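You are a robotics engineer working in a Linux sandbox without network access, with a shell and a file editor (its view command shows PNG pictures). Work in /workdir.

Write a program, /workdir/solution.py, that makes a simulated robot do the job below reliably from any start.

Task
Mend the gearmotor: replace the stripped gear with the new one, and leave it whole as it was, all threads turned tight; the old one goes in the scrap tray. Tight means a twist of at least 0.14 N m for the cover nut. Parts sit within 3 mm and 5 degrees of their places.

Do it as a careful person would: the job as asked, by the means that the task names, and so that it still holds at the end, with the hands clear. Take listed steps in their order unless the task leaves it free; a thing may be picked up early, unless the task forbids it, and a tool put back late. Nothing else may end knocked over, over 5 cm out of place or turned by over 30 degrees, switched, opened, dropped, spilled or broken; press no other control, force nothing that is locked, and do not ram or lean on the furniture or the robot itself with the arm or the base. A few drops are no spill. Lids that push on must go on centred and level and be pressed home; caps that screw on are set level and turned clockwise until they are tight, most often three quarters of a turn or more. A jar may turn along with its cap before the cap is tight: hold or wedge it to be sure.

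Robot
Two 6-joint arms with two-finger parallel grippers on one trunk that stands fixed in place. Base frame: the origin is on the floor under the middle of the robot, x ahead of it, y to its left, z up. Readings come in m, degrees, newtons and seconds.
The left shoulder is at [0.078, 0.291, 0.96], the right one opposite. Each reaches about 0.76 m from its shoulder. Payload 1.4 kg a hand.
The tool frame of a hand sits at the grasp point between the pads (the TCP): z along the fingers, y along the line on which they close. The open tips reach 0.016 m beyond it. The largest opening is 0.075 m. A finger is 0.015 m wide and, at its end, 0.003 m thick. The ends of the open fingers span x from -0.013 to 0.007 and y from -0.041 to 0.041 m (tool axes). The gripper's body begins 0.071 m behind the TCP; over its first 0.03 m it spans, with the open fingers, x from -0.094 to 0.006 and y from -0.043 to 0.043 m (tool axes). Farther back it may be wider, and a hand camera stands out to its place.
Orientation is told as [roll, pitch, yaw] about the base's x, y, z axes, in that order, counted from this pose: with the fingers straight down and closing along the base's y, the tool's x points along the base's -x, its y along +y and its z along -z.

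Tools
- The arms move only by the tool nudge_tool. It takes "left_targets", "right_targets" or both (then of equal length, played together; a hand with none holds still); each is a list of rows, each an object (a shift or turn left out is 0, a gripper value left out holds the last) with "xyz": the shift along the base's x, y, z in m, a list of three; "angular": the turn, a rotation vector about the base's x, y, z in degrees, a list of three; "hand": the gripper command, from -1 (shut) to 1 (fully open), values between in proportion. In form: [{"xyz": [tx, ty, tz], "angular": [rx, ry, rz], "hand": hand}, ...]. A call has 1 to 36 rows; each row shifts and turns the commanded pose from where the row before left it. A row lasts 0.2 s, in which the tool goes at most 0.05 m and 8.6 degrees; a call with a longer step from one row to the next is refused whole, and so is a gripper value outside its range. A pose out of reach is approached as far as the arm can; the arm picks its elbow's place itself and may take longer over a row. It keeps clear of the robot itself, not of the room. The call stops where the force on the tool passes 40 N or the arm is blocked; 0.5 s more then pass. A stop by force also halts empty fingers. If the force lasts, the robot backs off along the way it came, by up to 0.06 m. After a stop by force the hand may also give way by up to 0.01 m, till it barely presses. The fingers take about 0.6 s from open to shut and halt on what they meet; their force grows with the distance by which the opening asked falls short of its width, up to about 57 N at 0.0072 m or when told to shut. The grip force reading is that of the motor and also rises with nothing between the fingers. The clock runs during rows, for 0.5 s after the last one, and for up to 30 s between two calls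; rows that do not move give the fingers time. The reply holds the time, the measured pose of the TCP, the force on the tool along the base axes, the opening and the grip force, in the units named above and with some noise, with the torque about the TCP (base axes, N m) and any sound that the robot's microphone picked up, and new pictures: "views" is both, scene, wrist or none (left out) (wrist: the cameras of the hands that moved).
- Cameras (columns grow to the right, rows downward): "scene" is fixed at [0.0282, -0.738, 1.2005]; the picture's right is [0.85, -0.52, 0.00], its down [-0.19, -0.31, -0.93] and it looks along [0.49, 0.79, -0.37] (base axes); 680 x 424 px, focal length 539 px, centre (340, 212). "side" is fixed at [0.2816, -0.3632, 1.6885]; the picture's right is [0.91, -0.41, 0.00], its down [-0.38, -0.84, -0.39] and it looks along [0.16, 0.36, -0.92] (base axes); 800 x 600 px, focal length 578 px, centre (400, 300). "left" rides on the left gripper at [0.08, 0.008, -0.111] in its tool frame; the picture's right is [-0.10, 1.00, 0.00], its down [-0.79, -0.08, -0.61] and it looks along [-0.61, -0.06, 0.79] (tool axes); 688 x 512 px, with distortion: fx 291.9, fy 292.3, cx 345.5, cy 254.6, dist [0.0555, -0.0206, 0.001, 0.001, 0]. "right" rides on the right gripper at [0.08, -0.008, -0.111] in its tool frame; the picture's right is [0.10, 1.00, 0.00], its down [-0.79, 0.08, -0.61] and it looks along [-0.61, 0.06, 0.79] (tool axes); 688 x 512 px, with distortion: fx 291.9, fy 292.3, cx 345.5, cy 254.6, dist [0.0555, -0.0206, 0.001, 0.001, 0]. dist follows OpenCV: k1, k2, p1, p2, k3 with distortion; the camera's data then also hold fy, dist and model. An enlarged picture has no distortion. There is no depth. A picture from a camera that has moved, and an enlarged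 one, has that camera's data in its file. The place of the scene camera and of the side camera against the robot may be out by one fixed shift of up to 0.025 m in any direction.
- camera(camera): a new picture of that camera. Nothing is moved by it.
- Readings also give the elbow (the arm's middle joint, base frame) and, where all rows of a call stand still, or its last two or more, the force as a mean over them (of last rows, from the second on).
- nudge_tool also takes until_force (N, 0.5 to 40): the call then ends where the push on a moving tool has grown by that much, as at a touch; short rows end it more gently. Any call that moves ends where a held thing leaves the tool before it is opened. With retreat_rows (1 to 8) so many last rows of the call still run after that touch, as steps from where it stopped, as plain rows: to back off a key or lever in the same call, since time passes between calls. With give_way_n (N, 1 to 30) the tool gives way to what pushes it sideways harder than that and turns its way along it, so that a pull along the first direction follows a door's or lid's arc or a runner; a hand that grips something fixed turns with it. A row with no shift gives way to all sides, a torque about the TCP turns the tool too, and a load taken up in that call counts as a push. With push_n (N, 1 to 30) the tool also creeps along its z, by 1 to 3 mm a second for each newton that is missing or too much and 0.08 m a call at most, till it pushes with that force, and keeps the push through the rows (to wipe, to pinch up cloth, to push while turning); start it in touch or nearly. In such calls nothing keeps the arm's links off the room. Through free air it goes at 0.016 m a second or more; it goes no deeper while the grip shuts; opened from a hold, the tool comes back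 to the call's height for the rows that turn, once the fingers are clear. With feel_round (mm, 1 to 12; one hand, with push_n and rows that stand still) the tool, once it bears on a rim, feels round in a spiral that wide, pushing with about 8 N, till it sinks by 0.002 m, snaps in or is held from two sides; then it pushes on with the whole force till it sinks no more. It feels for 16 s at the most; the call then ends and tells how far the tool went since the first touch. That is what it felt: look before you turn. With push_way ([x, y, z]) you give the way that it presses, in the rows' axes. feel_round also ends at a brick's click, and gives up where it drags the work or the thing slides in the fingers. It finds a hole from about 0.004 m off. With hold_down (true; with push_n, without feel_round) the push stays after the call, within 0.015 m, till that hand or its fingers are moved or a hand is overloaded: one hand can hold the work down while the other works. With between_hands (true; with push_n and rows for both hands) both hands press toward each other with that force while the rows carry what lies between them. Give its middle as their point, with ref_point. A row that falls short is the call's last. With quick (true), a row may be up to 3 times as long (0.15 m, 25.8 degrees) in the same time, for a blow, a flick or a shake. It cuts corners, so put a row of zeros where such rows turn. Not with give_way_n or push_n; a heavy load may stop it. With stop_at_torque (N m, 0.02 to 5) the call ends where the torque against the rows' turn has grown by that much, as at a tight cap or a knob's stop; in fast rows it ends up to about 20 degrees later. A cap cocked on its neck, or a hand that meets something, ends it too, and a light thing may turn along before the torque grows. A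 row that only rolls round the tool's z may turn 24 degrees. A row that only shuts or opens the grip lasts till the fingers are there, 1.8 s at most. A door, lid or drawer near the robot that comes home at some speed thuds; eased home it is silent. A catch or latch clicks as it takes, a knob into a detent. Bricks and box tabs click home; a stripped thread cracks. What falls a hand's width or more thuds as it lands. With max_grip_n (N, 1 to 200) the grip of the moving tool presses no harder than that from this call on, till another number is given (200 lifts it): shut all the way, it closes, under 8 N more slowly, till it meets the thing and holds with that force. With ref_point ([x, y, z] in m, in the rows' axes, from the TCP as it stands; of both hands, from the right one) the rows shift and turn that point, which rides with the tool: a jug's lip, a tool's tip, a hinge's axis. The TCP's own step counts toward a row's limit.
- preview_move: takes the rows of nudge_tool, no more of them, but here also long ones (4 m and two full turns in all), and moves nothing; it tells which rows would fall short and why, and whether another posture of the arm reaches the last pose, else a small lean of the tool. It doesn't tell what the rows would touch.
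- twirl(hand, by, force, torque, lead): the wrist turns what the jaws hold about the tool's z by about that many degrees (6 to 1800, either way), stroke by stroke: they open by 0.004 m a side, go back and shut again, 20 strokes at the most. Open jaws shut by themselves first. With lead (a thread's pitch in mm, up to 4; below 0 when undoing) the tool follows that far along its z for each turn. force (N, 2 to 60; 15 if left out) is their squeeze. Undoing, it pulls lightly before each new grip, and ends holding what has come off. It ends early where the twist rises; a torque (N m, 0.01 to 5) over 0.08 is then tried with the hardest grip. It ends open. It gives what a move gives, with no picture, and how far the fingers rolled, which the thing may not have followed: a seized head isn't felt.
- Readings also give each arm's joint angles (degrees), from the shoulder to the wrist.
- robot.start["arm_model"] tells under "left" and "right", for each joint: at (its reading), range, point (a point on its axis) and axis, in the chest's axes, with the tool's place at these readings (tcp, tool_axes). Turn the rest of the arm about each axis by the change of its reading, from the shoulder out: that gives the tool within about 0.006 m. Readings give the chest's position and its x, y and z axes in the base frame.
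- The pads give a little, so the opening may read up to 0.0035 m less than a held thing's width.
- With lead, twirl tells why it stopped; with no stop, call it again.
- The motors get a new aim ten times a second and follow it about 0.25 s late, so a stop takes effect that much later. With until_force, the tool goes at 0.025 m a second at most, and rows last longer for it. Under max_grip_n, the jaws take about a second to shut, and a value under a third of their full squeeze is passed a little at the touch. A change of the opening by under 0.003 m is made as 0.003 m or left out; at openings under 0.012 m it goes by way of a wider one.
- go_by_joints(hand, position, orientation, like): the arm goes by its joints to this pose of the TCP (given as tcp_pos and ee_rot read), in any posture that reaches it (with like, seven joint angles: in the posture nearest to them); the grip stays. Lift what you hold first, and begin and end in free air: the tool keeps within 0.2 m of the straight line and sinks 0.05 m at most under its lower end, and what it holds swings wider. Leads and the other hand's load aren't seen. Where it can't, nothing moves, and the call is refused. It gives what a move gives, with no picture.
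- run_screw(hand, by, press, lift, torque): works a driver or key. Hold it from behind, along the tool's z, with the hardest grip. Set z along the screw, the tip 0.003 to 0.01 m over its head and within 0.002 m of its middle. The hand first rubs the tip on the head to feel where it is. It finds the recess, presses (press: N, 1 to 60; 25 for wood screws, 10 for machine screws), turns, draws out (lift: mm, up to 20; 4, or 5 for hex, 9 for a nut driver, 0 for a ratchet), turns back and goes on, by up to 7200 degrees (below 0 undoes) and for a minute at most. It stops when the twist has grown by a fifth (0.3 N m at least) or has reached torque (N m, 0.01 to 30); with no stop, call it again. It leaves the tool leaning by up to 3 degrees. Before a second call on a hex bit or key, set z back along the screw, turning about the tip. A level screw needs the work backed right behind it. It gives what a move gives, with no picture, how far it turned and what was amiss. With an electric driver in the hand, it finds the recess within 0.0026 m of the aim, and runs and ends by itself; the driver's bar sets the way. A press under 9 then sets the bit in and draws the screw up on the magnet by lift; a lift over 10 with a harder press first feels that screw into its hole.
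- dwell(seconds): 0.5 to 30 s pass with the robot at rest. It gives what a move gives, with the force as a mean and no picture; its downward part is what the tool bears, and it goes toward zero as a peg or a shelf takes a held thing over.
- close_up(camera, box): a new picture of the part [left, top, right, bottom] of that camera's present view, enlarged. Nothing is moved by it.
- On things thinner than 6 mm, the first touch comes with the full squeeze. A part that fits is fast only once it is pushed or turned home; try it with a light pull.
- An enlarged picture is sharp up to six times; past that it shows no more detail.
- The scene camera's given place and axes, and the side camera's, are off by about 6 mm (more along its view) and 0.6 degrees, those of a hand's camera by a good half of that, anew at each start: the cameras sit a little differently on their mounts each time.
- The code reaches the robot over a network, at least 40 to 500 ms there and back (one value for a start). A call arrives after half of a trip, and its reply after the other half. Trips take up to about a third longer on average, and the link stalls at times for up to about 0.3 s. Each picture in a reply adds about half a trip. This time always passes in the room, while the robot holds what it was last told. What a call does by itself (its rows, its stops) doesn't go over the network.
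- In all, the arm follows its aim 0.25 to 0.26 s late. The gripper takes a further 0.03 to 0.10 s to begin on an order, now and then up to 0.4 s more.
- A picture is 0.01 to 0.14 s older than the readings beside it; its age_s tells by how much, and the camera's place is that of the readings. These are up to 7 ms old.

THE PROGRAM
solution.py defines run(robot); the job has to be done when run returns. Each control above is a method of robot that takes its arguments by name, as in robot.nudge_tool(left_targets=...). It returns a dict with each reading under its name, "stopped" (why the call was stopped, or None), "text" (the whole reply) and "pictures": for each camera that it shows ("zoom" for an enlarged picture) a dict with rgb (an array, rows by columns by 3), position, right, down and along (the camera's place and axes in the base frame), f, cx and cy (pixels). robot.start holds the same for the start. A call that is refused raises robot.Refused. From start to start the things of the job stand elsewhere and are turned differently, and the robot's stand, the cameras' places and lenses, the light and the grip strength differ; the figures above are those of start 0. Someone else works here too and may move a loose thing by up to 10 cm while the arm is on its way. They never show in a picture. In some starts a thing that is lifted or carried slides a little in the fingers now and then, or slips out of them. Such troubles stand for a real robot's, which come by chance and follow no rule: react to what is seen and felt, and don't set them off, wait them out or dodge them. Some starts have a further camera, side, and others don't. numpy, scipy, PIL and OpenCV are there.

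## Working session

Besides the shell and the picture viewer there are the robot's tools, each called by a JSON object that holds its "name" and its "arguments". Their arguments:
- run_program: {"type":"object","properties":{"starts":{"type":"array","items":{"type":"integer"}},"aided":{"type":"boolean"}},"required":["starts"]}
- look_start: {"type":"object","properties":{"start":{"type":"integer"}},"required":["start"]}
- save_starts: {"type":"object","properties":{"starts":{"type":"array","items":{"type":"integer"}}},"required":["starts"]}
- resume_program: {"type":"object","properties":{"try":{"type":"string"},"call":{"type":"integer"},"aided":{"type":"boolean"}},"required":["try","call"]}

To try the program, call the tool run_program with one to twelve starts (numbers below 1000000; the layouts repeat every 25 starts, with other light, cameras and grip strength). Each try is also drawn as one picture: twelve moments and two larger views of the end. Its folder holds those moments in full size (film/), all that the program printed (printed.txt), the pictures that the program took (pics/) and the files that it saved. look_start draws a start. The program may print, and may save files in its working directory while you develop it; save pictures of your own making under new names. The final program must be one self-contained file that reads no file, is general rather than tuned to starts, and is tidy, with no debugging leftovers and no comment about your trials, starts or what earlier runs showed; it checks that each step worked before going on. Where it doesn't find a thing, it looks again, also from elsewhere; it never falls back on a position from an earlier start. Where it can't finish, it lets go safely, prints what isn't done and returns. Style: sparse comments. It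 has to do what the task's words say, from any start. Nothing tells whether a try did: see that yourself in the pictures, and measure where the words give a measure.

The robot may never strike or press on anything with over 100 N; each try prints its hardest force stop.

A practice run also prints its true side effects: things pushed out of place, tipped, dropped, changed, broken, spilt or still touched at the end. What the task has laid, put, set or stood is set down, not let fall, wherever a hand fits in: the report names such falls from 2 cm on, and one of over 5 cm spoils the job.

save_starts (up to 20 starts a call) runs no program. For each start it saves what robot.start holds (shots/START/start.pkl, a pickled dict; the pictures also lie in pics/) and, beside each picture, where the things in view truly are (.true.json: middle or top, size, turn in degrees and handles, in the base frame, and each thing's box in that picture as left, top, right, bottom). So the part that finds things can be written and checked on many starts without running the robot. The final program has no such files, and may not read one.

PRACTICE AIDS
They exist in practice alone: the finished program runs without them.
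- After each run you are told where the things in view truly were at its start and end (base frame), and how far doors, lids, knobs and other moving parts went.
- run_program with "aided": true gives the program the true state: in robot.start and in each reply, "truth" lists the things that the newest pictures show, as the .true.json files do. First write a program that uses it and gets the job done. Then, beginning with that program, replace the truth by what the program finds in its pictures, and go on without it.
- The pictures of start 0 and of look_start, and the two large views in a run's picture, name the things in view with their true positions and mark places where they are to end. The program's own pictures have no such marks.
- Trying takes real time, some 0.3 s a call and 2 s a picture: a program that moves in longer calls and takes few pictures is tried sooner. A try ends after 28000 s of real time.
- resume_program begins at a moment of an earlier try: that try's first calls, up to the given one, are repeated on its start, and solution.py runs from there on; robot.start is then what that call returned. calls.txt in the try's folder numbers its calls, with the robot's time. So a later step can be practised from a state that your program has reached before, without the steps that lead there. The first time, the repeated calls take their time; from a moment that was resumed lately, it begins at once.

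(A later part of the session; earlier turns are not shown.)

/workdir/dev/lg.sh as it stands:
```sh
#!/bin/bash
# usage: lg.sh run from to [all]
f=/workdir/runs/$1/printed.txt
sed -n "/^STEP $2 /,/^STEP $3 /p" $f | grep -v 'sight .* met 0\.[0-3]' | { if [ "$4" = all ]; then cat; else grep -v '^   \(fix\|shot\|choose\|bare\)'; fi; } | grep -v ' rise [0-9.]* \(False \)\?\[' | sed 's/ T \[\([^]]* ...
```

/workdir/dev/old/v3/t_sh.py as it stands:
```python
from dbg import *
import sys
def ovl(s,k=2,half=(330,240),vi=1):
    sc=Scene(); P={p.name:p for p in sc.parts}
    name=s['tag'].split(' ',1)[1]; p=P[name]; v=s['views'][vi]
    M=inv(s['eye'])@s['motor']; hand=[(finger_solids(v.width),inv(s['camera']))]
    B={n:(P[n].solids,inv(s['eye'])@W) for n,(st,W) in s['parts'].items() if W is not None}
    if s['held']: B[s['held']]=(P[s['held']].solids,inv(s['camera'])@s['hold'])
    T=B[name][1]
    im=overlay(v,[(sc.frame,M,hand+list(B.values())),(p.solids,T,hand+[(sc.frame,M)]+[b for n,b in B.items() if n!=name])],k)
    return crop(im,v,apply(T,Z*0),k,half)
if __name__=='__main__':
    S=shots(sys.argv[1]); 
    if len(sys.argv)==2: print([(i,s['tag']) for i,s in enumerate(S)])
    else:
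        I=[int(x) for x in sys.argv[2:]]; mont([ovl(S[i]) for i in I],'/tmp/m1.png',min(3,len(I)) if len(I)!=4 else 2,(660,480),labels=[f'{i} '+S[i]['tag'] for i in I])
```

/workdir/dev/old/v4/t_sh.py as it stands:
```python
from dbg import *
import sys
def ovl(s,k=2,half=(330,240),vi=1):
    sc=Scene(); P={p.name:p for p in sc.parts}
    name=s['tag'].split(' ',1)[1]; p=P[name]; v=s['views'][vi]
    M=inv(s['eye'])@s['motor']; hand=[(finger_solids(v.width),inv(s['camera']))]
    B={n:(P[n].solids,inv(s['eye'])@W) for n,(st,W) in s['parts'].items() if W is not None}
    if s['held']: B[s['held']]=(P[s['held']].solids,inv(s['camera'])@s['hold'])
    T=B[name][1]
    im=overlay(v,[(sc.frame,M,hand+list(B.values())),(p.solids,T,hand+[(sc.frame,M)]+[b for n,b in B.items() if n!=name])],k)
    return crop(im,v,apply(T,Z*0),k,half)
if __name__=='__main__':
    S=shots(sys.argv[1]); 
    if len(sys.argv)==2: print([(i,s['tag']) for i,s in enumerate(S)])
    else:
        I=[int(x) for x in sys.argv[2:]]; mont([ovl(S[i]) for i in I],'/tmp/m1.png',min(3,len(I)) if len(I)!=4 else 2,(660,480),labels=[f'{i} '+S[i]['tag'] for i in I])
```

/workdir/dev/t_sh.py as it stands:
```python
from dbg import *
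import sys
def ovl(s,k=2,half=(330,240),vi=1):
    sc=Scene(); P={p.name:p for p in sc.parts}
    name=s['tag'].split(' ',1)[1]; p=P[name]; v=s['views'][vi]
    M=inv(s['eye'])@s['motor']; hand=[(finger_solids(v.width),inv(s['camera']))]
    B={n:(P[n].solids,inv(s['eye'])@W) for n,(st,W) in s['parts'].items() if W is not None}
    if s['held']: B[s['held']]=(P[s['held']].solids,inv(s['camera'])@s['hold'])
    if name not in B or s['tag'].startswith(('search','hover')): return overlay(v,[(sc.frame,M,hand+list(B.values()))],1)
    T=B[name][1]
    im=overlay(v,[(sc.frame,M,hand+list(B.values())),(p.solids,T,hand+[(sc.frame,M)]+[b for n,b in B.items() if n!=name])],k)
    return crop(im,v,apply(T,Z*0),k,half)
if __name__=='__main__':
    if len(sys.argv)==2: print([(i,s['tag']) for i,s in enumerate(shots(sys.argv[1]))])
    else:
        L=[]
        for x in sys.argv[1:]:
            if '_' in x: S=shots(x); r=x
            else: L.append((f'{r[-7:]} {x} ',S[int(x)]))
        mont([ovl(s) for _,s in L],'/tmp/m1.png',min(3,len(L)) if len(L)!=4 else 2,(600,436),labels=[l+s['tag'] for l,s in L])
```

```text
 1058.2 r    nip 11 idle 0.01 twist 0.20 [ 98.05   1.92 103.99] w 18.2 F [-0.3 -0.2 -0.1] T [0.16 0.11 0.21] 
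 1059.7 r    nip 6 idle 0.01 twist 0.23 [ 98.31   2.12 104.23] w 18.2 F [-0.3 -1.9 -0.6] T [-0.02  0.1   0.24] 
 1061.3 r    nip 1 idle 0.01 twist 0.39 [ 98.26   2.28 104.17] w 18.5 F [ 1.1 -0.1 -0.1] T [0.04 0.07 0.4 ] 
   fix right True  0.86 maha 4.7 dtool [ 0.42  1.09 -0.59] [-0.11 -0.16  0.22] [-0. 29. 90. 58. 91. -6.]
   shot 52 over second nut
   seat 0.91 0.0
DONE



............................................................................................................................................................................................................................................................................................................................................................................................................................................................................................................................................................................................................................................................................................................................................................................................................................................................................................................................................................................................................................................................................................................................................................................................................................................................................................................................................................................................................................................................................................................................................................

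start 117: the program ran to its end; ended at 1070 s after 582 calls; force stops 0; side effects: none; picture: runs/031_start117/film.png
truly, at the start (base frame, m): new gear middle [0.452, -0.302, 0.747], turned 170.0 degrees; black gear middle [0.475, -0.176, 0.807], turned -135.0 degrees; blue gear middle [0.456, -0.195, 0.814], turned -135.0 degrees; gold gear middle [0.437, -0.214, 0.821], turned -135.0 degrees; output gear middle [0.416, -0.234, 0.839], turned -135.0 degrees; gear cover plate middle [0.453, -0.198, 0.841], turned -135.0 degrees; cover nut middle [0.522, -0.129, 0.845], turned -135.0 degrees; cover nut middle [0.383, -0.267, 0.845], turned -135.0 degrees; stripped gear middle [0.493, -0.158, 0.8], turned -135.0 degrees; scrap tray top [0.184, -0.467, 0.744], turned -135.0 degrees; scrap tray middle [0.184, -0.467, 0.757], turned -135.0 degrees; leaflet middle [0.544, -0.46, 0.873], turned -129.0 degrees
truly, at the end (base frame, m): new gear middle [0.493, -0.158, 0.8], turned -117.0 degrees; black gear middle [0.475, -0.176, 0.807], turned -143.0 degrees; blue gear middle [0.456, -0.195, 0.814], turned 164.0 degrees; gold gear middle [0.437, -0.214, 0.821], turned -125.0 degrees; output gear middle [0.416, -0.234, 0.839], turned -135.0 degrees; gear cover plate middle [0.453, -0.197, 0.841], turned -135.0 degrees; cover nut middle [0.522, -0.129, 0.845], turned -103.0 degrees; cover nut middle [0.383, -0.267, 0.845], turned -66.0 degrees; stripped gear middle [0.182, -0.468, 0.751], turned 128.0 degrees; scrap tray top [0.184, -0.467, 0.744], turned -135.0 degrees; scrap tray middle [0.184, -0.467, 0.757], turned -135.0 degrees; leaflet middle [0.544, -0.46, 0.873], turned -129.0 degrees
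49.86  91.31  38.84] cmd [ -1.29  12.06 119.79  46.39  91.15 113.68] [1.11 3.12 3.27]
 1044.8 r rise 0.33 True [ 98.95   0.87 101.39] w 18.4 F [-0.8  2.   1. ] T [-0.18  0.18 -0.19] 
 1054.8 r    nip 30 idle 0.00 twist 0.17 [ 98.21   0.87 104.37] w 18.6 F [0.  0.6 0.9] T [0.02 0.05 0.17] 
 1056.2 r    nip 25 idle 0.00 twist 0.17 [ 98.03   1.09 104.33] w 18.6 F [-0.1 -0.7  0.1] T [0.08 0.07 0.17] 
 1057.7 r    nip 20 idle 0.00 twist 0.14 [ 98.36   1.   104.28] w 18.6 F [ 0.3 -0.2  0.2] T [0.09 0.03 0.14] 
 1059.1 r    nip 15 idle 0.00 twist 0.08 [ 98.22   0.96 104.41] w 18.4 F [ 0.7  0.1 -0.4] T [0.13 0.01 0.08] 
 1060.6 r    nip 10 idle 0.00 twist 0.25 [ 98.78   1.14 104.56] w 18.4 F [ 1.9 -0.4  0. ] T [0.06 0.09 0.25] 
 1062.1 r    nip 5 idle 0.00 twist 0.24 [ 99.02   1.09 104.51] w 18.4 F [ 0.9 -0.3 -0.2] T [-0.03  0.06  0.24] 
   fix right True  0.89 maha 2.3 dtool [ 0.06  0.24 -0.59] [-0.13 -0.12  0.09] [ 6. 23. 99. 57. 91. -6.]
   shot 56 over second nut
   seat 0.92 0.1
DONE



.........................................................................................................................................................................................................................................................................................................................................................................................................................................................................................................................................................................................................................................................................................................................................................................................................................................................................................................................................................................................................................................................................................................................................................................................................................................................................................................................................................................................................................................................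...................................................................................................

start 118: the program ran to its end; ended at 1039 s after 792 calls; force stops 0; side effects: none; picture: runs/031_start118/film.png
truly, at the start (base frame, m): new gear middle [0.563, 0.166, 0.753], turned -88.0 degrees; black gear middle [0.51, 0.161, 0.807], turned -90.0 degrees; blue gear middle [0.51, 0.135, 0.814], turned -90.0 degrees; gold gear middle [0.51, 0.108, 0.821], turned -90.0 degrees; output gear middle [0.51, 0.079, 0.839], turned -90.0 degrees; gear cover plate middle [0.51, 0.13, 0.841], turned -90.0 degrees; cover nut middle [0.51, 0.228, 0.845], turned -90.0 degrees; cover nut middle [0.51, 0.032, 0.845], turned -90.0 degrees; stripped gear middle [0.51, 0.187, 0.8], turned -90.0 degrees; scrap tray top [0.51, -0.25, 0.744], turned -90.0 degrees; scrap tray middle [0.51, -0.25, 0.757], turned -90.0 degrees
truly, at the end (base frame, m): new gear middle [0.563, 0.166, 0.753], turned -88.0 degrees; black gear middle [0.379, 0.255, 0.747], turned -163.0 degrees; blue gear middle [0.436, 0.279, 0.747], turned -133.0 degrees; gold gear middle [0.367, 0.182, 0.747], turned -162.0 degrees; output gear middle [0.368, 0.038, 0.758], turned -90.0 degrees; gear cover plate middle [0.423, 0.124, 0.748], turned -90.0 degrees; cover nut middle [0.51, 0.293, 0.746], turned -2.0 degrees; cover nut middle [0.459, -0.033, 0.746], turned -101.0 degrees; stripped gear middle [0.508, -0.251, 0.751], turned -23.0 degrees; scrap tray top [0.51, -0.25, 0.744], turned -90.0 degrees; scrap tray middle [0.51, -0.25, 0.757], turned -90.0 degrees
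our 0.93
   found new gear [-36.42  50.56   5.12] tilt 20.3
   choose new gear l40:1.08
   choose new gear l40:1.08
   choose new gear 
   choose new gear l0:1.65 l10:1.70 l20:1.62 l30:1.51 l40:1.47
   choose new gear 
   fix left True  0.89 maha 3.5 dtool [-0.5  -2.01 -0.45] [-0.07 -0.07 -0.26] [-17.  47.  59.  51.  97. -15.]
   shot 107 over new gear
   sight new gear met 0.92 d [ 0.28 -0.12  0.27 -0.08  0.15  0.  ]
   colour 0.68
   fix left True  0.85 maha 0.7 dtool [ 0.19 -0.19 -0.31] [-0.03  0.06 -0.05] [-16.  53.  71.  34.  97. -15.]
   shot 108 over new gear
   sight new gear met 0.0 d [-0. -0.  0.  0. -0.  0.]
   colour 0.0
Trouble: the new gear is not where it was.
Traceback (most recent call last):
  File "/workdir/dev/snap/28152010/full.py", line 37, in run
    h.insist(*todo[k])
    ~~~~~~~~^^^^^^^^^^
  File "/workdir/dev/snap/28152010/job.py", line 298, in insist
    raise Lost(f'the {part.name} could not be dealt with')
arm.Lost: the new gear could not be dealt with



.........................................................................................................................................................................................................................................................................................................................................................................................................................................................................................................................................................................................................................................................................................................................................................................................................................................................................................................................................................................................................................................................................................................................................................................................................................................................................................................................................................................................................................................................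...................................................................................................

start 119: the program ran to its end; ended at 1157 s after 576 calls; force stops 0; side effects: none; picture: runs/031_start119/film.png
truly, at the start (base frame, m): new gear middle [0.436, 0.145, 0.747], turned -44.0 degrees; black gear middle [0.51, 0.161, 0.807], turned -90.0 degrees; blue gear middle [0.51, 0.135, 0.814], turned -90.0 degrees; gold gear middle [0.51, 0.108, 0.821], turned -90.0 degrees; output gear middle [0.51, 0.079, 0.839], turned -90.0 degrees; gear cover plate middle [0.51, 0.13, 0.841], turned -90.0 degrees; cover nut middle [0.51, 0.228, 0.845], turned -90.0 degrees; cover nut middle [0.51, 0.032, 0.845], turned -90.0 degrees; stripped gear middle [0.51, 0.187, 0.8], turned -90.0 degrees; scrap tray top [0.551, -0.093, 0.744], turned -51.0 degrees; scrap tray middle [0.551, -0.093, 0.757], turned -51.0 degrees
truly, at the end (base frame, m): new gear middle [0.51, 0.187, 0.8], turned -178.0 degrees; black gear middle [0.51, 0.161, 0.807], turned -85.0 degrees; blue gear middle [0.51, 0.135, 0.814], turned -88.0 degrees; gold gear middle [0.51, 0.108, 0.821], turned -26.0 degrees; output gear middle [0.51, 0.079, 0.839], turned -90.0 degrees; gear cover plate middle [0.51, 0.129, 0.841], turned -90.0 degrees; cover nut middle [0.51, 0.228, 0.845], turned -101.0 degrees; cover nut middle [0.51, 0.032, 0.845], turned -116.0 degrees; stripped gear middle [0.551, -0.087, 0.751], turned -9.0 degrees; scrap tray top [0.551, -0.093, 0.744], turned -51.0 degrees
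9] w 18.9 F [ 0.9 -2.1 -0.2] T [-0.02  0.01  0.14] 
 1137.5 l    nip -15 idle 0.02 twist 0.14 [ 98.05  -0.51 104.61] w 18.9 F [-0.4 -0.3 -0.1] T [ 0.   -0.06  0.16] 
 1139.1 l    nip -20 idle 0.02 twist 0.18 [ 98.14  -0.13 104.79] w 18.9 F [ 0.8 -1.6  1.1] T [-0.08  0.04  0.2 ] 
 1140.7 l    nip -25 idle 0.02 twist 0.14 [ 98.48  -0.01 104.63] w 18.5 F [ 0.8 -1.1  0. ] T [0.04 0.02 0.16] 
 1142.2 l    nip -30 idle 0.02 twist 0.20 [ 98.29  -0.45 104.62] w 18.1 F [-0.3 -1.9  0.2] T [0.15 0.01 0.22] 
 1143.8 l    nip -35 idle 0.02 twist 0.21 [ 98.45  -0.5  104.44] w 18.1 F [-1.  -0.3  0. ] T [0.04 0.07 0.23] 
 1145.4 l    nip -40 idle 0.02 twist 0.19 [ 98.45  -0.64 104.7 ] w 18.1 F [-1.2  0.4 -0.2] T [0.03 0.06 0.21] 
 1147.0 l    nip -45 idle 0.02 twist 0.29 [ 98.45  -0.75 104.79] w 18.1 F [-0.1 -0.1  0.7] T [-0.06  0.11  0.31] 
   fix left True  0.9 maha 0.7 dtool [ 0.14  0.7  -1.05] [ 0.16  0.03 -0.01] [-28.  42.  72.  39.  81.  11.]
   shot 52 over second nut
   seat 0.88 0.0
DONE



.........................................................................................................................................................................................................................................................................................................................................................................................................................................................................................................................................................................................................................................................................................................................................................................................................................................................................................................................................................................................................................................................................................................................................................................................................................................................................................................................................................................................................................................................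...................................................................................................

start 120: the program ran to its end; ended at 1165 s after 567 calls; force stops 0; side effects: none; picture: runs/031_start120/film.png
truly, at the start (base frame, m): new gear middle [0.387, -0.011, 0.747], turned -34.0 degrees; black gear middle [0.41, 0.211, 0.807], turned -90.0 degrees; blue gear middle [0.41, 0.185, 0.814], turned -90.0 degrees; gold gear middle [0.41, 0.158, 0.821], turned -90.0 degrees; output gear middle [0.41, 0.129, 0.839], turned -90.0 degrees; gear cover plate middle [0.41, 0.18, 0.841], turned -90.0 degrees; cover nut middle [0.41, 0.278, 0.845], turned -90.0 degrees; cover nut middle [0.41, 0.082, 0.845], turned -90.0 degrees; stripped gear middle [0.41, 0.237, 0.8], turned -90.0 degrees; scrap tray top [0.41, -0.2, 0.744], turned -90.0 degrees; scrap tray middle [0.41, -0.2, 0.757], turned -90.0 degrees; leaflet middle [0.66, 0.161, 0.873], turned -99.0 degrees
truly, at the end (base frame, m): new gear middle [0.41, 0.237, 0.8], turned -94.0 degrees; black gear middle [0.41, 0.211, 0.807], turned -162.0 degrees; blue gear middle [0.41, 0.185, 0.814], turned -153.0 degrees; gold gear middle [0.41, 0.157, 0.821], turned 36.0 degrees; output gear middle [0.41, 0.129, 0.839], turned -89.0 degrees; gear cover plate middle [0.41, 0.181, 0.841], turned -90.0 degrees; cover nut middle [0.41, 0.278, 0.845], turned -32.0 degrees; cover nut middle [0.41, 0.082, 0.845], turned -78.0 degrees; stripped gear middle [0.414, -0.213, 0.751], turned -146.0 degrees; scrap tray top [0.41, -0.2, 0.744], turned -90.0 degrees; scrap tray middle [0.41, -0.2, 0.757], turned -90.0 degrees
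 ] w 18.5 F [ 0.9 -0.2  1.4] T [ 0.02  0.04 -0.03] 
 1144.7 l    nip -7 idle 0.01 twist 0.12 [ 99.53  -0.2  102.72] w 18.9 F [-1.3 -1.3 -0.6] T [ 0.12 -0.09  0.13] 
 1146.4 l    nip -12 idle 0.01 twist 0.12 [ 99.6  -0.1 102.8] w 18.5 F [-0.6 -0.1 -0.6] T [0.12 0.06 0.13] 
 1148.2 l    nip -17 idle 0.01 twist 0.09 [ 99.67   0.45 102.68] w 18.1 F [-1.6  0.1 -1. ] T [0.13 0.05 0.1 ] 
 1149.8 l    nip -22 idle 0.01 twist 0.20 [100.19   0.78 102.89] w 18.1 F [ 1.7 -1.2  0.7] T [-0.1   0.03  0.21] 
 1151.4 l    nip -27 idle 0.01 twist 0.15 [100.1    0.49 102.88] w 18.1 F [ 0.6 -0.1 -0.5] T [0.03 0.   0.16] 
 1153.0 l    nip -32 idle 0.01 twist 0.25 [100.14   0.44 102.88] w 18.1 F [-0.5 -0.5  0.4] T [ 0.01 -0.02  0.26] 
 1154.6 l    nip -37 idle 0.01 twist 0.26 [100.44   0.57 102.8 ] w 18.1 F [ 0.7 -1.9  1.1] T [ 0.11 -0.01  0.27] 
   fix left True  0.84 maha 4.8 dtool [ 0.56  0.19 -2.  ] [ 0.06 -0.06  0.09] [-32.  44.  66.  70.  89.   1.]
   shot 56 over second nut
   seat 0.91 0.0
DONE



.........................................................................................................................................................................................................................................................................................................................................................................................................................................................................................................................................................................................................................................................................................................................................................................................................................................................................................................................................................................................................................................................................................................................................................................................................................................................................................................................................................................................................................................................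...................................................................................................

start 121: the program ran to its end; ended at 1778 s after 1082 calls; force stops 0; side effects: none; picture: runs/031_start121/film.png
truly, at the start (base frame, m): new gear middle [0.381, -0.06, 0.747], turned -61.0 degrees; black gear middle [0.46, 0.111, 0.807], turned -90.0 degrees; blue gear middle [0.46, 0.085, 0.814], turned -90.0 degrees; gold gear middle [0.46, 0.058, 0.821], turned -90.0 degrees; output gear middle [0.46, 0.029, 0.839], turned -90.0 degrees; gear cover plate middle [0.46, 0.08, 0.841], turned -90.0 degrees; cover nut middle [0.46, 0.178, 0.845], turned -90.0 degrees; cover nut middle [0.46, -0.018, 0.845], turned -90.0 degrees; stripped gear middle [0.46, 0.137, 0.8], turned -90.0 degrees; scrap tray top [0.503, -0.143, 0.744], turned 147.0 degrees; scrap tray middle [0.503, -0.143, 0.757], turned 147.0 degrees
truly, at the end (base frame, m): new gear middle [0.46, 0.137, 0.8], turned -88.0 degrees; black gear middle [0.46, 0.111, 0.807], turned -88.0 degrees; blue gear middle [0.46, 0.085, 0.814], turned -96.0 degrees; gold gear middle [0.46, 0.058, 0.821], turned -98.0 degrees; output gear middle [0.46, 0.029, 0.839], turned -90.0 degrees; gear cover plate middle [0.459, 0.081, 0.841], turned -90.0 degrees; cover nut middle [0.452, 0.251, 0.746], turned 4.0 degrees; cover nut middle [0.342, -0.034, 0.746], turned -154.0 degrees; stripped gear middle [0.502, -0.146, 0.751], turned -120.0 degrees; scrap tray top [0.503, -0.143, 0.744], turned 147.0 degrees; scrap tray middle [0.503, -0.143, 0.757], turned 147.0 degrees
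 0.01  0.   -0.03] 
 1755.5 l pushed 3 [-97.63   1.77  99.93] w 18.9 F [ 4.  -0.9  0.8] T [-0.01  0.02  0.04] 
 1757.5 l turned [-98.27   1.92 101.22] w 18.9 F [1.7 0.7 0.9] T [-0.02 -0.01  0.01] 
 1758.7 l pulled, rose by 14.7 [-98.46  -0.33 115.9 ] w 18.9 F [-0.7  0.  -0.6] T [-0.02  0.    0.01] 
Trouble: the first nut would not take its thread.
Traceback (most recent call last):
  File "/workdir/dev/snap/28152010/full.py", line 37, in run
    h.insist(*todo[k])
    ~~~~~~~~^^^^^^^^^^
  File "/workdir/dev/snap/28152010/job.py", line 298, in insist
    raise Lost(f'the {part.name} could not be dealt with')
arm.Lost: the first nut could not be dealt with
   fix left True  0.78 maha 3.8 dtool [-0.62  0.1   1.32] [0.   0.06 0.04] [-6. 39. 73. 68. 91. -9.]
   shot 124 hover first nut
   bare 1.0 0 of 69
 1769.0 l down 5 [-170.49   -8.35   -4.53] w 18.9 F [-0.4 -0.7  1.6] T [-0.01 -0.02  0.01] 
 1770.2 l down 9 [-170.08   -8.05   -4.63] w 18.9 F [-0.3  0.8  2.4] T [ 0.   -0.03 -0.02] 



.........................................................................................................................................................................................................................................................................................................................................................................................................................................................................................................................................................................................................................................................................................................................................................................................................................................................................................................................................................................................................................................................................................................................................................................................................................................................................................................................................................................................................................................................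...................................................................................................

start 122: the program ran to its end; ended at 1210 s after 561 calls; force stops 0; side effects: none; picture: runs/031_start122/film.png
truly, at the start (base frame, m): new gear middle [0.404, 0.129, 0.747], turned -34.0 degrees; black gear middle [0.51, 0.161, 0.807], turned -90.0 degrees; blue gear middle [0.51, 0.135, 0.814], turned -90.0 degrees; gold gear middle [0.51, 0.108, 0.821], turned -90.0 degrees; output gear middle [0.51, 0.079, 0.839], turned -90.0 degrees; gear cover plate middle [0.51, 0.13, 0.841], turned -90.0 degrees; cover nut middle [0.51, 0.228, 0.845], turned -90.0 degrees; cover nut middle [0.51, 0.032, 0.845], turned -90.0 degrees; stripped gear middle [0.51, 0.187, 0.8], turned -90.0 degrees; scrap tray top [0.51, -0.25, 0.744], turned -90.0 degrees; scrap tray middle [0.51, -0.25, 0.757], turned -90.0 degrees
truly, at the end (base frame, m): new gear middle [0.51, 0.187, 0.8], turned -94.0 degrees; black gear middle [0.51, 0.161, 0.807], turned -88.0 degrees; blue gear middle [0.51, 0.135, 0.814], turned -88.0 degrees; gold gear middle [0.51, 0.107, 0.821], turned -27.0 degrees; output gear middle [0.51, 0.079, 0.839], turned -120.0 degrees; gear cover plate middle [0.51, 0.13, 0.841], turned -90.0 degrees; cover nut middle [0.51, 0.228, 0.845], turned -54.0 degrees; cover nut middle [0.51, 0.032, 0.845], turned -79.0 degrees; stripped gear middle [0.509, -0.255, 0.751], turned -22.0 degrees; scrap tray top [0.51, -0.25, 0.744], turned -90.0 degrees; scrap tray middle [0.51, -0.25, 0.757], turned -90.0 degrees
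 joints allow a turn about the tool's z of: [140.0, -90.0]", 'stopped in row 7 (left hand): the torque grew by the amount asked; the commanded pose is now the measured one'] q [-34.67  39.78  78.97  30.6  104.26 -23.63] cmd [-25.76  56.83  47.44  66.7   60.36  79.06] [10.17  8.91 -7.08]
 1181.2 l rise 0.09 True [ 98.88   0.77 107.74] w 18.6 F [-1.3  1.  -2. ] T [ 0.25  0.   -0.11] 
 1192.7 l    nip -9 idle 0.00 twist 0.14 [ 97.73  -0.07 105.36] w 18.6 F [-0.1 -0.3  1.2] T [-0.04 -0.04  0.14] 
 1194.4 l    nip -14 idle 0.00 twist 0.14 [ 97.9   -0.13 105.45] w 18.6 F [ 1.  -0.6  0.3] T [-0.1  -0.01  0.14] 
 1196.1 l    nip -19 idle 0.00 twist 0.21 [ 97.86   0.03 105.46] w 18.6 F [ 0.8 -0.4  0.6] T [-0.11  0.05  0.21] 
 1197.8 l    nip -24 idle 0.00 twist 0.25 [ 98.08  -0.31 105.7 ] w 18.6 F [ 0.2 -0.6 -0.2] T [-0.08  0.03  0.25] 
   fix left True  0.88 maha 2.0 dtool [ 0.33  0.97 -0.68] [0.09 0.08 0.11] [-33.  37.  79.  32.  97. -12.]
   shot 51 over second nut
   seat 0.85 0.0
DONE



.........................................................................................................................................................................................................................................................................................................................................................................................................................................................................................................................................................................................................................................................................................................................................................................................................................................................................................................................................................................................................................................................................................................................................................................................................................................................................................................................................................................................................................................................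...................................................................................................
```

```bash
cd /workdir; for s in 100 111 112 113 115 116 117 118 119 120 121 122; do echo "--- $s: $(grep -c 'pushed [0-9]' runs/031_start$s/printed.txt)"; grep -n "^Trouble\|^==" runs/031_start$s/printed.txt | grep -B1 "Trouble" | grep -v '^--' | cut -c1-120 | awk -F: '{k=$2$3; if(k!=p) print; p=k}' | head -12; done; W=170 bash dev/lg.sh 031_start121 0 1 | tail -32
```

```text
--- 100: 3
--- 111: 2
363:== scrap stripped gear at 462.4
401:Trouble: stopped in row 8 (right hand): the held thing left the tool; the commanded pose is now the measured one.
508:== refit output gear at 672.4
522:Trouble: stopped in row 5 (left hand): the held thing left the tool; the commanded pose is now the measured one.
--- 112: 2
372:== refit black gear at 500.3
383:Trouble: the black gear is not where it was.
--- 113: 3
553:== refit cover at 720.8
567:Trouble: stopped in row 4 (left hand): the held thing left the tool; the commanded pose is now the measured one.
--- 115: 3
372:== scrap stripped gear at 482.5
398:Trouble: the stripped gear is not where it was.
--- 116: 2
162:== remove first nut at 63.3
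189:Trouble: the right arm is held back.
--- 117: 2
277:== scrap stripped gear at 460.7
294:Trouble: the scrap tray is not where it was.
399:== refit gold gear at 636.6
421:Trouble: the gold gear stands too high.
--- 118: 0
387:== refit new gear at 499.1
401:Trouble: the new gear is not where it was.
--- 119: 2
--- 120: 2
436:== refit gold gear at 638.6
464:Trouble: the gold gear would not go down.
--- 121: 32
211:== remove first nut at 55.6
237:Trouble: stopped in row 9 (left hand): the held thing left the tool; the commanded pose is now the measured one.
410:== refit new gear at 492.6
430:Trouble: the new gear would not go down.
500:== refit gold gear at 639.1
521:Trouble: the gold gear would not go down.
592:Trouble: the gold gear has shifted in the fingers.
686:== fasten first nut at 947.8
731:Trouble: the first nut would not take its thread.
--- 122: 2
 follow: ['time: 172.4', 'stopped in row 9 (left hand): the held thing left the tool; the commanded pose is now the measured one'] q [ -4.46 44.34 91.75 40.93 92.02 -35.6
Trouble: stopped in row 9 (left hand): the held thing left the tool; the commanded pose is now the measured one.
 sight first nut met 0.84 d [-0.28 2.4 -2.69 5.36 3.05 -0. ]
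 colour 0.9
 sight first nut met 0.78 d [-0.04 -2.07 -1.22 0.55 -1.22 -0. ]
 sight first nut met 0.82 d [ -0.5 -0.48 -4.06 -10.8 2.66 -0.03]
 sight first nut met 0.8 d [ 0.4 0.07 -4.16 -2.63 -10.92 0.01]
 sight first nut met 0.68 d [-0.37 0.46 -3.62 9.1 -7.93 -0.01]
 sight first nut met 0.59 d [ 1.23 -1.49 1.2 7.39 -15.06 0.01]
 sight first nut met 0.77 d [-1.08 0.05 -2.53 6.88 14.22 -0.04]
 sight first nut met 0.68 d [ 1.78 -1.35 -2.9 -12.75 -0.52 -0.02]
 colour 0.89
 found first nut [-195.7 31.93 -2.69] tilt 6.2
 sight first nut met 0.73 d [ 0.28 -0.65 -1.01 -0.65 0.85 0. ]
 sight first nut met 0.75 d [ -1.18 -1.81 -3.89 -15.47 6.37 -0. ]
 sight first nut met 0.79 d [-0.27 -1.27 -4.08 -7.24 -8.21 0. ]
 sight first nut met 0.77 d [-0.32 -0.2 -4.17 8.68 -8.25 0. ]
 sight first nut met 0.67 d [ 0.06 -1.4 3.2 9.54 -3.71 -0.01]
 sight first nut met 0.63 d [ 1.7 -0.28 3.17 -5.75 -10.6 0. ]
 colour 0.9
 sight first nut met 0.67 d [ 0.14 -1.62 0.27 -0.64 -0.41 -0. ]
 sight first nut met 0.42 d [ 0.48 1.69 -5. 12.21 -5.04 0. ]
 sight first nut met 0.69 d [ 0.31 -1.21 -4.9 -8.06 -9.98 -0.01]
 sight first nut met 0.71 d [ 0.14 0.02 -4.91 7.21 -10.08 -0.01]
 sight first nut met 0.51 d [ 0.49 0.33 -6.08 10.15 -0.85 0.01]
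 sight first nut met 0.61 d [ 1.28 -0.76 -1.15 7.13 -16.87 0. ]
 sight first nut met 0.62 d [ 1.29 -0.54 -1.08 -6.18 -16.48 0.01]
 colour 0.78
 193.6 l at first nut [-192.74 32.69 2.52] w 31.1 F [0.1 0.7 3. ] T[-0.03 -0.01 -0.01] 
 194.8 l gripped [-192.55 33.14 2.32] w 18.1 F [ 0.5 -0.5 1.1] T[ 0.02 -0.04 -0.01] 
 205.8 l down 5 [-171.3 -32.79 -2.76] w 18.1 F [-0.4 0.2 2.9] T[0.03 0. 0. ] 
STEP 1 call 117 real 561
```

```bash
cd /workdir; W=170 bash dev/lg.sh 031_start118 8 9 all | head -40; python dev/t_sh.py 031_start118 107 108 031_start121 2 3 4; python dev/t_sh.py 031_start121 | cut -c1-1500
```

```text
STEP 8 call 292 real 1328
== refit new gear at 499.1
 choose new gear l40:0.83
 choose new gear l40:0.83
 choose new gear 
 choose new gear l0:1.65 l10:1.70 l20:1.62 l30:1.51 l40:1.47
 choose new gear 
 fix left True 0.88 maha 12.2 dtool [ 0.4 1.33 -0.86] [-0.09 -0.33 0.03] [-18. 48. 58. 52. 100. -15.]
 shot 20 over new gear
 sight new gear met 0.91 d [ 0.76 -0.2 1.04 -2.33 0.15 0. ]
 colour 0.7
 fix left True 0.85 maha 7.7 dtool [ 1.76 -1.99 -0.94] [-0.11 -0.11 -0.31] [-17. 55. 67. 36. 98. -16.]
 shot 21 over new gear
 colour 0.0
Trouble: the new gear is not where it was.
 fix left True 0.87 maha 2.7 dtool [-1.75 -0.78 0.25] [-0.11 0.28 0.05] [-12. 48. 47. 57. 91. -73.]
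 shot 22 search new gear
 sight new gear met 0.44 d [ 2.11 1.2 3.55 -5.73 -8.02 -0.02]
 sight new gear met 0.5 d [-0.48 0.67 0.14 9.97 -0.19 -0.01]
 sight new gear met 0.78 d [-0.47 0.21 0.82 -8.33 5.83 -0. ]
 sight new gear met 0.79 d [-0.18 -0.14 0.83 8.01 5.77 0. ]
 sight new gear met 0.45 d [-1.77 -2.72 3.65 9.06 -1.63 0.01]
 sight new gear met 0.49 d [ 0.01 -0.63 0.9 5.12 3.54 0. ]
 sight new gear met 0.41 d [-0.17 0.21 0.88 8.54 7.32 0.01]
 colour 0.76
 colour 0.94
 colour 0.7
 colour 0.69
 found new gear [-35.8 50.67 5.67] tilt 20.4
 choose new gear l40:1.14
 choose new gear l40:1.14
 choose new gear 
 choose new gear l0:1.65 l10:1.70 l20:1.62 l30:1.51 l40:1.47
 choose new gear 
 fix left True 0.88 maha 7.6 dtool [ 0.43 1.44 -1.45] [-0.04 -0.17 0.14] [-16. 48. 60. 50. 97. -15.]
 shot 23 over new gear
 sight new gear met 0.93 d [-0.05 0.49 0. 0.3 0.16 -0. ]
 colour 0.71
 fix left True 0.85 maha 4.9 dtool [ 1.09 -1.39 -0.38] [-0. -0.05 -0.28] [-16. 53. 70. 35. 97. -15.]
 shot 24 over new gear
[(0, 'search new gear'), (1, 'search new gear'), (2, 'hover first nut'), (3, 'search new gear'), (4, 'over first nut'), (5, 'over first nut'), (6, 'hover first nut'), (7, 'hover second nut'), (8, 'over cover'), (9, 'hover cover'), (10, 'over output gear'), (11, 'hover output gear'), (12, 'over gold gear'), (13, 'hover gold gear'), (14, 'over blue gear'), (15, 'hover blue gear'), (16, 'over black gear'), (17, 'hover black gear'), (18, 'over stripped gear'), (19, 'hover stripped gear'), (20, 'over stripped gear'), (21, 'over new gear'), (22, 'over new gear'), (23, 'held new gear'), (24, 'hover new gear'), (25, 'over new gear'), (26, 'over new gear'), (27, 'held new gear'), (28, 'over new gear'), (29, 'over black gear'), (30, 'over black gear'), (31, 'held black gear'), (32, 'over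 black gear'), (33, 'over blue gear'), (34, 'over blue gear'), (35, 'held blue gear'), (36, 'over blue gear'), (37, 'over gold gear'), (38, 'over gold gear'), (39, 'held gold gear'), (40, 'hover gold gear'), (41, 'over gold gear'), (42, 'over gold gear'), (43, 'held gold gear'), (44, 'hover gold gear'), (45, 'over gold gear'), (46, 'over gold gear'), (47, 'held gold gear'), (48, 'hover gold gear'), (49, 'over gold gear'), (50, 'over gold gear'), (51, 'held gold gear'), (52, 'hover gold gear'), (53, 'over gold gear'), (54, 'over gold gear'), (55, 'held gold gear'), (56, 'hover gold gear'), (57, 'over gold gear'), (58, 'over gold gear'), (59, 'held gold gear'), (60, 'over gold gear'), (61, 'over output ge
```

View /tmp/m1.png

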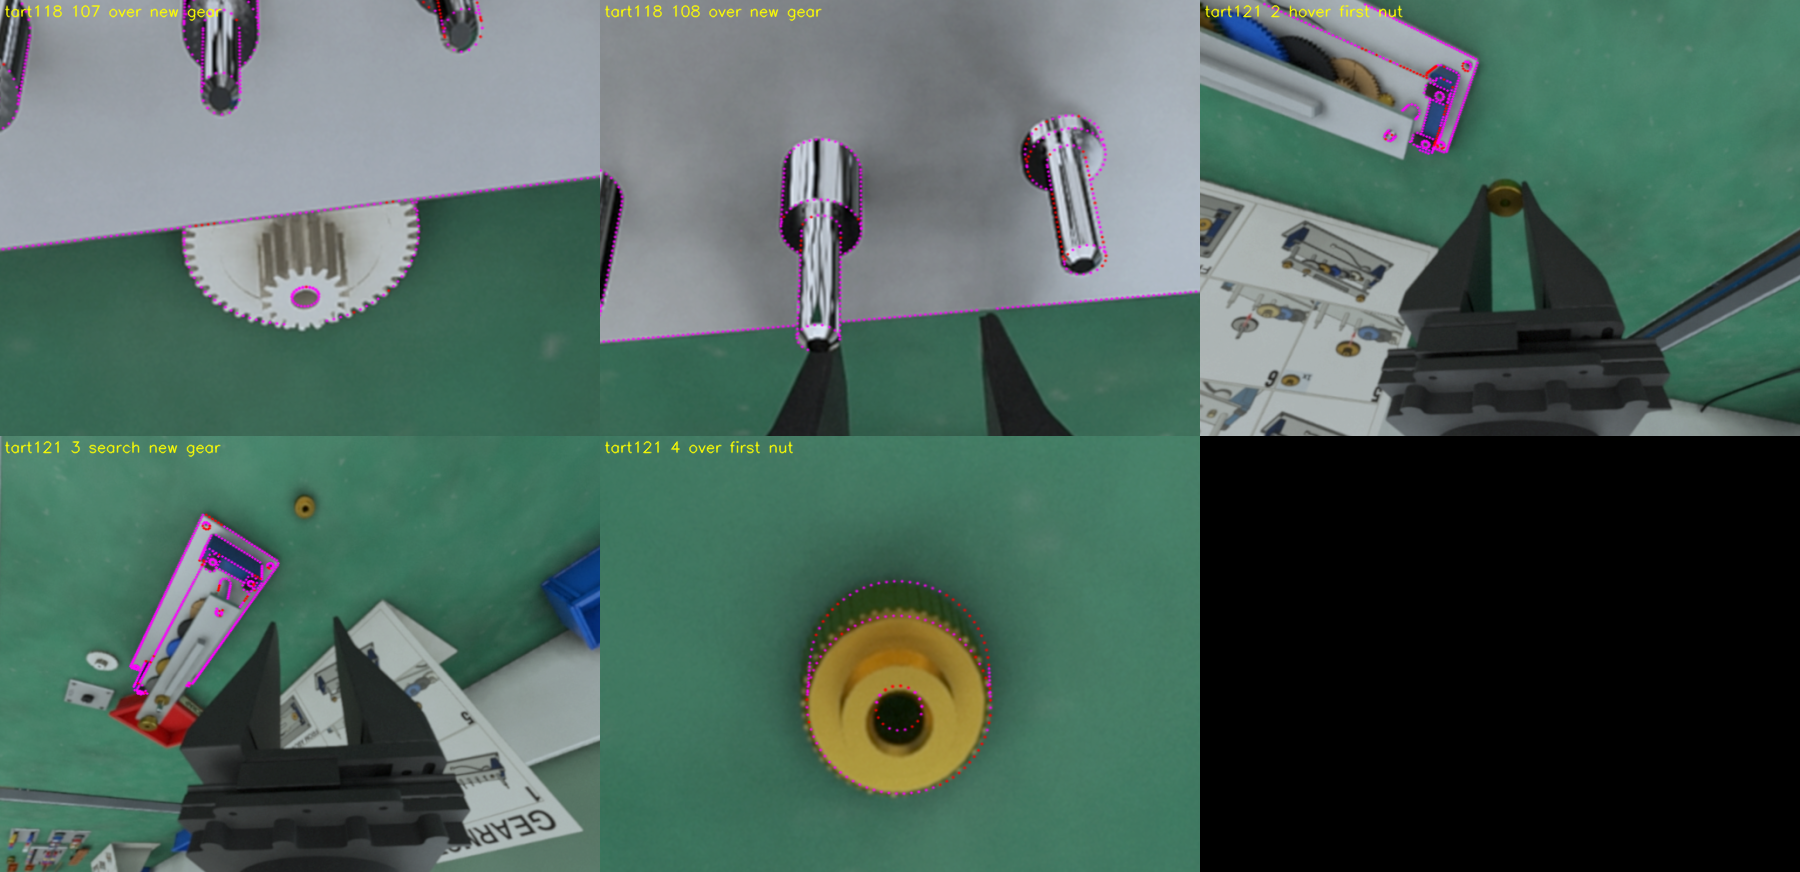

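```bash
cd /workdir; W=150 bash dev/lg.sh 031_start121 8 12 | grep -v "colour" | cut -c1-150 | head -120
```

```text
STEP 8 call 275 real 1342
== refit new gear at 492.6
 sight new gear met 0.81 d [-0.88 -2.04 0.16 0.27 0.67 -0. ]
 sight new gear met 0.78 d [-0.38 -0.14 0.25 -0.06 0.03 -0. ]
 505.1 l at new gear [140.43 -79.33 6.9 ] w 22.9 F [ 1.5 -1.9 -0.4] T[ 0.03 -0.03 -0.03] 
 506.3 l gripped [140.48 -79.59 7.31] w 10.7 F [-0.1 1.7 0. ] T[-0.03 0.03 -0.01] 
 sight new gear met 0.71 d [ 2.16 0.26 -2.48 1.75 -0. 0. ]
 517.4 l pushed -3.6 [-57.47 -0.3 64.39] w 10.4 F [-0.2 -1.1 4.3] T[ 0. 0.01 -0.04] 
 519.2 l waggle -1.0 by 0: 10.9 [-57.06 -0.01 63.95] w 10.4 F [ 0.3 -0.3 8.9] T[-0.03 0. -0.02] 
 524.9 l waggle -1.0 by 6: 10.9 [-56.27 2.41 63.87] w 10.4 F [-1. 0.4 6.9] T[-0.03 0.02 -0.01] 
 530.7 l waggle -1.0 by 12: 10.8 [-55.65 5.26 63.79] w 10.4 F [-0.4 0.3 6. ] T[-0.02 0.02 0.02] 
Trouble: the new gear would not go down.
 542.2 l down 5 [-170.04 15.67 -1.54] w 10.4 F [-0.6 0.5 2.8] T[0.02 0.04 0.02] 
 sight new gear met 0.84 d [-1.69 -0.3 0.44 0.27 0.62 0. ]
 sight new gear met 0.79 d [-1.34 0.6 0.28 -0. 0.48 0. ]
 556.8 l at new gear [-170.42 13.02 7.86] w 23.7 F [ 1.3 -0.2 -0.3] T[ 0.04 0.02 -0.03] 
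 558.0 l gripped [-170.46 12.67 7.76] w 10.4 F [ 0.3 -0.7 -0.4] T[ 0. -0.04 0.02] 
 sight new gear met 0.67 d [-0.08 0.11 -0.4 0.13 0.19 0. ]
 569.9 l pushed -6.6 [-56.29 -0.08 61.43] w 10.4 F [ 0.5 0. -0.5] T[-0.01 0. 0. ] 
 571.5 l waggle -1.0 by 0: -0.5 [-56.63 0.04 52.45] w 10.4 F [-0.6 -0.2 2.3] T[-0.01 0.04 0.05] 
 seat 0.65 0.2
STEP 9 call 326 real 1604
== refit black gear at 575.0
 sight black gear met 0.84 d [ 1.59 0.87 0.53 -0.05 1. 0. ]
 sight black gear met 0.63 d [ 2.05 0.08 0.29 0.13 0.72 -0. ]
 590.9 l at black gear [-174.43 -86.42 7.12] w 23.3 F [ 0.6 -0.5 0.5] T[0.01 0.01 0.04] 
 592.1 l gripped [-173.87 -86.64 7.22] w 10.4 F [ 0. 0.3 -0.4] T[0.05 0. 0.02] 
 sight black gear met 0.6 d [-0.89 -0.42 -0.34 0.35 0.65 0. ]
 603.9 l pushed -8.2 [-31.61 -0.75 66.78] w 10.4 F [ 0.2 -0.3 0.8] T[0.01 0.04 0. ] 
 605.3 l waggle -1.0 by 0: 1.3 [-31.09 -0.57 61.29] w 10.4 F [0.4 0. 3.7] T[ 0.02 -0.01 0.01] 
 seat 0.66 0.1
STEP 10 call 350 real 1708
== refit blue gear at 608.7
 sight blue gear met 0.77 d [-0.18 -1.78 1.18 0. 0.71 -0. ]
 sight blue gear met 0.81 d [2.53 0.56 0.54 0.02 0.58 0. ]
 621.8 l at blue gear [ 66.98 -144.59 7.7 ] w 23.3 F [-1.1 0.5 0.3] T[ 0. -0.01 -0.02] 
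 623.0 l gripped [ 67.43 -144.14 7.81] w 10.4 F [-0.4 1.2 -0.1] T[ 0.01 -0.01 0. ] 
 sight blue gear met 0.72 d [-0.45 -0.62 0.38 0.41 0.44 -0. ]
 634.3 l pushed -8.9 [-5.13 -0.47 73.06] w 10.4 F [-1.3 0.2 0. ] T[ 0. -0.02 0.02] 
 635.7 l waggle -1.0 by 0: -0.3 [-5.03 -0.18 66.67] w 10.4 F [ 3. -0.5 3. ] T[0.02 0.05 0.03] 
 seat 0.72 0.0
STEP 11 call 372 real 1800
== refit gold gear at 639.1
 sight gold gear met 0.84 d [-0.04 -1.61 0.72 -0.05 1.09 0. ]
 sight gold gear met 0.87 d [ 0.67 1.58 1.21 -0.01 0.36 -0. ]
 651.0 l at gold gear [ -77.86 -155.07 8.31] w 23.3 F [ 0.4 -0.9 0. ] T[0.01 0.03 0.02] 
 652.2 l gripped [ -78.15 -154.87 8.31] w 11.8 F [-0.5 -0.3 0. ] T[-0.01 0.05 -0.02] 
 sight gold gear met 0.53 d [-0.78 -0.39 1.72 -1.23 6.78 -0. ]
 663.3 l pushed -6.9 [22.33 -0.24 82.12] w 11.8 F [-0.6 -0.2 2.2] T[0.01 0. 0. ] 
 664.9 l waggle -1.0 by 0: 7.5 [22.41 -0.26 81.51] w 11.8 F [3. 0.7 6.7] T[-0.05 0.1 0.01] 
 670.5 l waggle -1.0 by 6: 6.9 [22.58 -0.55 80.88] w 11.8 F [ 1.6 -0.9 5.2] T[-0.03 0.04 0.05] 
 676.0 l waggle -1.0 by 12: 6.3 [22.56 -0.5 80.28] w 11.8 F [-0.5 0.2 4.2] T[-0.1 0.03 0. ] 
Trouble: the gold gear would not go down.
 686.8 l down 5 [ 17.16 -147.49 3.53] w 11.8 F [-1.5 1.5 6.8] T[-0.01 0.11 -0.01] 
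 sight gold gear met 0.85 d [-0.72 -1.65 0.3 0.01 1. 0. ]
 sight gold gear met 0.95 d [ 1.57 -0.14 1.18 0. 0.05 0. ]
 699.8 l at gold gear [ 19.19 -147.25 8.17] w 24.8 F [-1.1 1.2 0.3] T[-0.03 -0.02 0.03] 
 701.0 l gripped [ 19.13 -147.28 8.27] w 11.8 F [-0.7 0.8 0.4] T[ 0. -0.04 -0.02] 
 sight gold gear met 0.5 d [-0.91 -0.35 0.83 -1.9 6.79 -0. ]
 712.3 l pushed -7.1 [22.33 -0.12 81.94] w 11.8 F [0.2 0.8 0.5] T[-0.04 0.03 -0.03] 
 713.9 l waggle -1.0 by 0: 7.3 [22.36 -0.14 81.31] w 11.8 F [ 0.4 -0.3 5.5] T[-0.02 0.02 0.02] 
 719.5 l waggle -1.0 by 6: 6.8 [22.35 -0.09 80.8 ] w 11.8 F [ 1.2 -0.5 5.7] T[-0.06 0.07 0.03] 
 724.9 l waggle -1.0 by 12: 6.1 [23.12 -0.74 80.09] w 11.8 F [1.5 0.2 5. ] T[-0.11 0.1 -0.05] 
Trouble: the gold gear would not go down.
 735.8 l down 5 [ 17.44 -145.51 3.26] w 11.8 F [-1. 2.3 5.4] T[-0.02 0.12 0. ] 
 sight gold gear met 0.84 d [-1.1 -1.16 0.28 0.08 0.93 -0. ]
 sight gold gear met 0.9 d [ 1.49 -0.52 1.1 -0.06 0.05 0. ]
 748.5 l at gold gear [ 19.88 -144.7 7.96] w 24.8 F [-0.1 0.1 1. ] T[-0.02 0. 0.04] 
 750.0 l gripped [ 19.62 -144.33 8.06] w 11.8 F [-0.7 0.5 0.4] T[-0.01 0.02 0. ] 
 sight gold gear met 0.51 d [-0.64 -0.68 1.2 -1.13 7.09 -0.01]
 761.4 l pushed -6.5 [22.45 -0.03 82.53] w 11.8 F [ 0.9 -0.8 1.4] T[-0.02 0.03 0.01] 
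 763.0 l waggle -1.0 by 0: 7.7 [22.61 0.01 81.72] w 11.8 F [0.7 0.5 4.2] T[-0.04 0.03 -0.01] 
 768.7 l waggle -1.0 by 6: 7.0 [22.61 -0.31 81. ] w 11.8 F [0.4 0.1 5.4] T[-0.07 0.06 -0.03] 
 774.3 l waggle -1.0 by 12: 6.2 [22.82 -0.39 80.2 ] w 11.8 F [1. 0.7 5.9] T[-0.12 0.1 -0.03] 
Trouble: the gold gear would not go down.
 785.1 l down 5 [ 17.71 -145.63 3.41] w 11.8 F [1.2 0.2 6.7] T[ 0.05 0.11 -0.02] 
 sight gold gear met 0.84 d [-1.16 -2.25 0.34 0.03 0.98 0. ]
 sight gold gear met 0.91 d [ 1.51 -0.09 1.03 0.07 0.07 -0. ]
 797.9 l at gold gear [ 20.23 -144.61 7.55] w 24.8 F [-0.6 0.9 0.6] T[0.02 0.01 0.01] 
 799.1 l gripped [ 20.46 -145.04 7.85] w 11.8 F [-1.6 -0.8 0.4] T[0. 0.01 0.01] 
 sight gold gear met 0.44 d [-0.73 -0.51 1.31 -0.4 6.97 -0.01]
Trouble: the gold gear has shifted in the fingers.
 818.6 l down 5 [ 18.11 -144.97 0.33] w 11.8 F [-0.6 1.2 3.1] T[0. 0.04 0.04] 
 sight gold gear met 0.83 d [-1.18 -1.72 0.24 0.11 0.76 -0. ]
 sight gold gear met 0.9 d [ 2.06 -0.29 1.07 -0.2 0.19 0. ]
 831.7 l at gold gear [ 20.46 -144.92 7.97] w 24.8 F [-1.2 -0.7 0. ] T[ 0.02 -0.03 -0.03] 
 832.9 l gripped [ 20.1 -144.19 7.97] w 11.8 F [-1.1 0.3 -1. ] T[-0.03 0.04 -0.01] 
 sight gold gear met 0.41 d [-0.59 -0.19 1.1 -2.43 6.6 -0.01]
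Trouble: the gold gear has shifted in the fingers.
 852.1 l down 5 [ 18.8 -146.14 3.14] w 11.8 F [-0.6 1.2 3.7] T[0.02 0.1 0.04] 
 sight gold gear met 0.8 d [-1.45 -1.46 0.16 0.13 0.86 -0. ]
 sight gold gear met 0.9 d [ 1.89 -0.27 1.04 -0.08 0.12 -0. ]
 868.3 l at gold gear [ 20. -145.56 7.71] w 24.8 F [-2.5 0.9 0.6] T[0.01 0. 0.02] 
 869.7 l gripped [ 20.14 -145.28 7.91] w 11.8 F [-1. 0.9 0.2] T[-0.01 0.01 0. ] 
 sight gold gear met 0.43 d [-0.67 0.2 0.86 -1.03 6.4 -0.01]
 880.8 l pushed -13.8 [21.51 -0.34 75.19] w 11.8 F [ 0.1 -0.8 -0.8] T[0.02 0.04 0.01] 
 882.0 l waggle -1.0 by 0: -0.5 [21.8 -0.36 73.49] w 11.8 F [-1. 0.8 1.5] T[ 0.03 -0.01 0. ] 
 seat 0.52 0.8
STEP 12 call 523 real 2535
```

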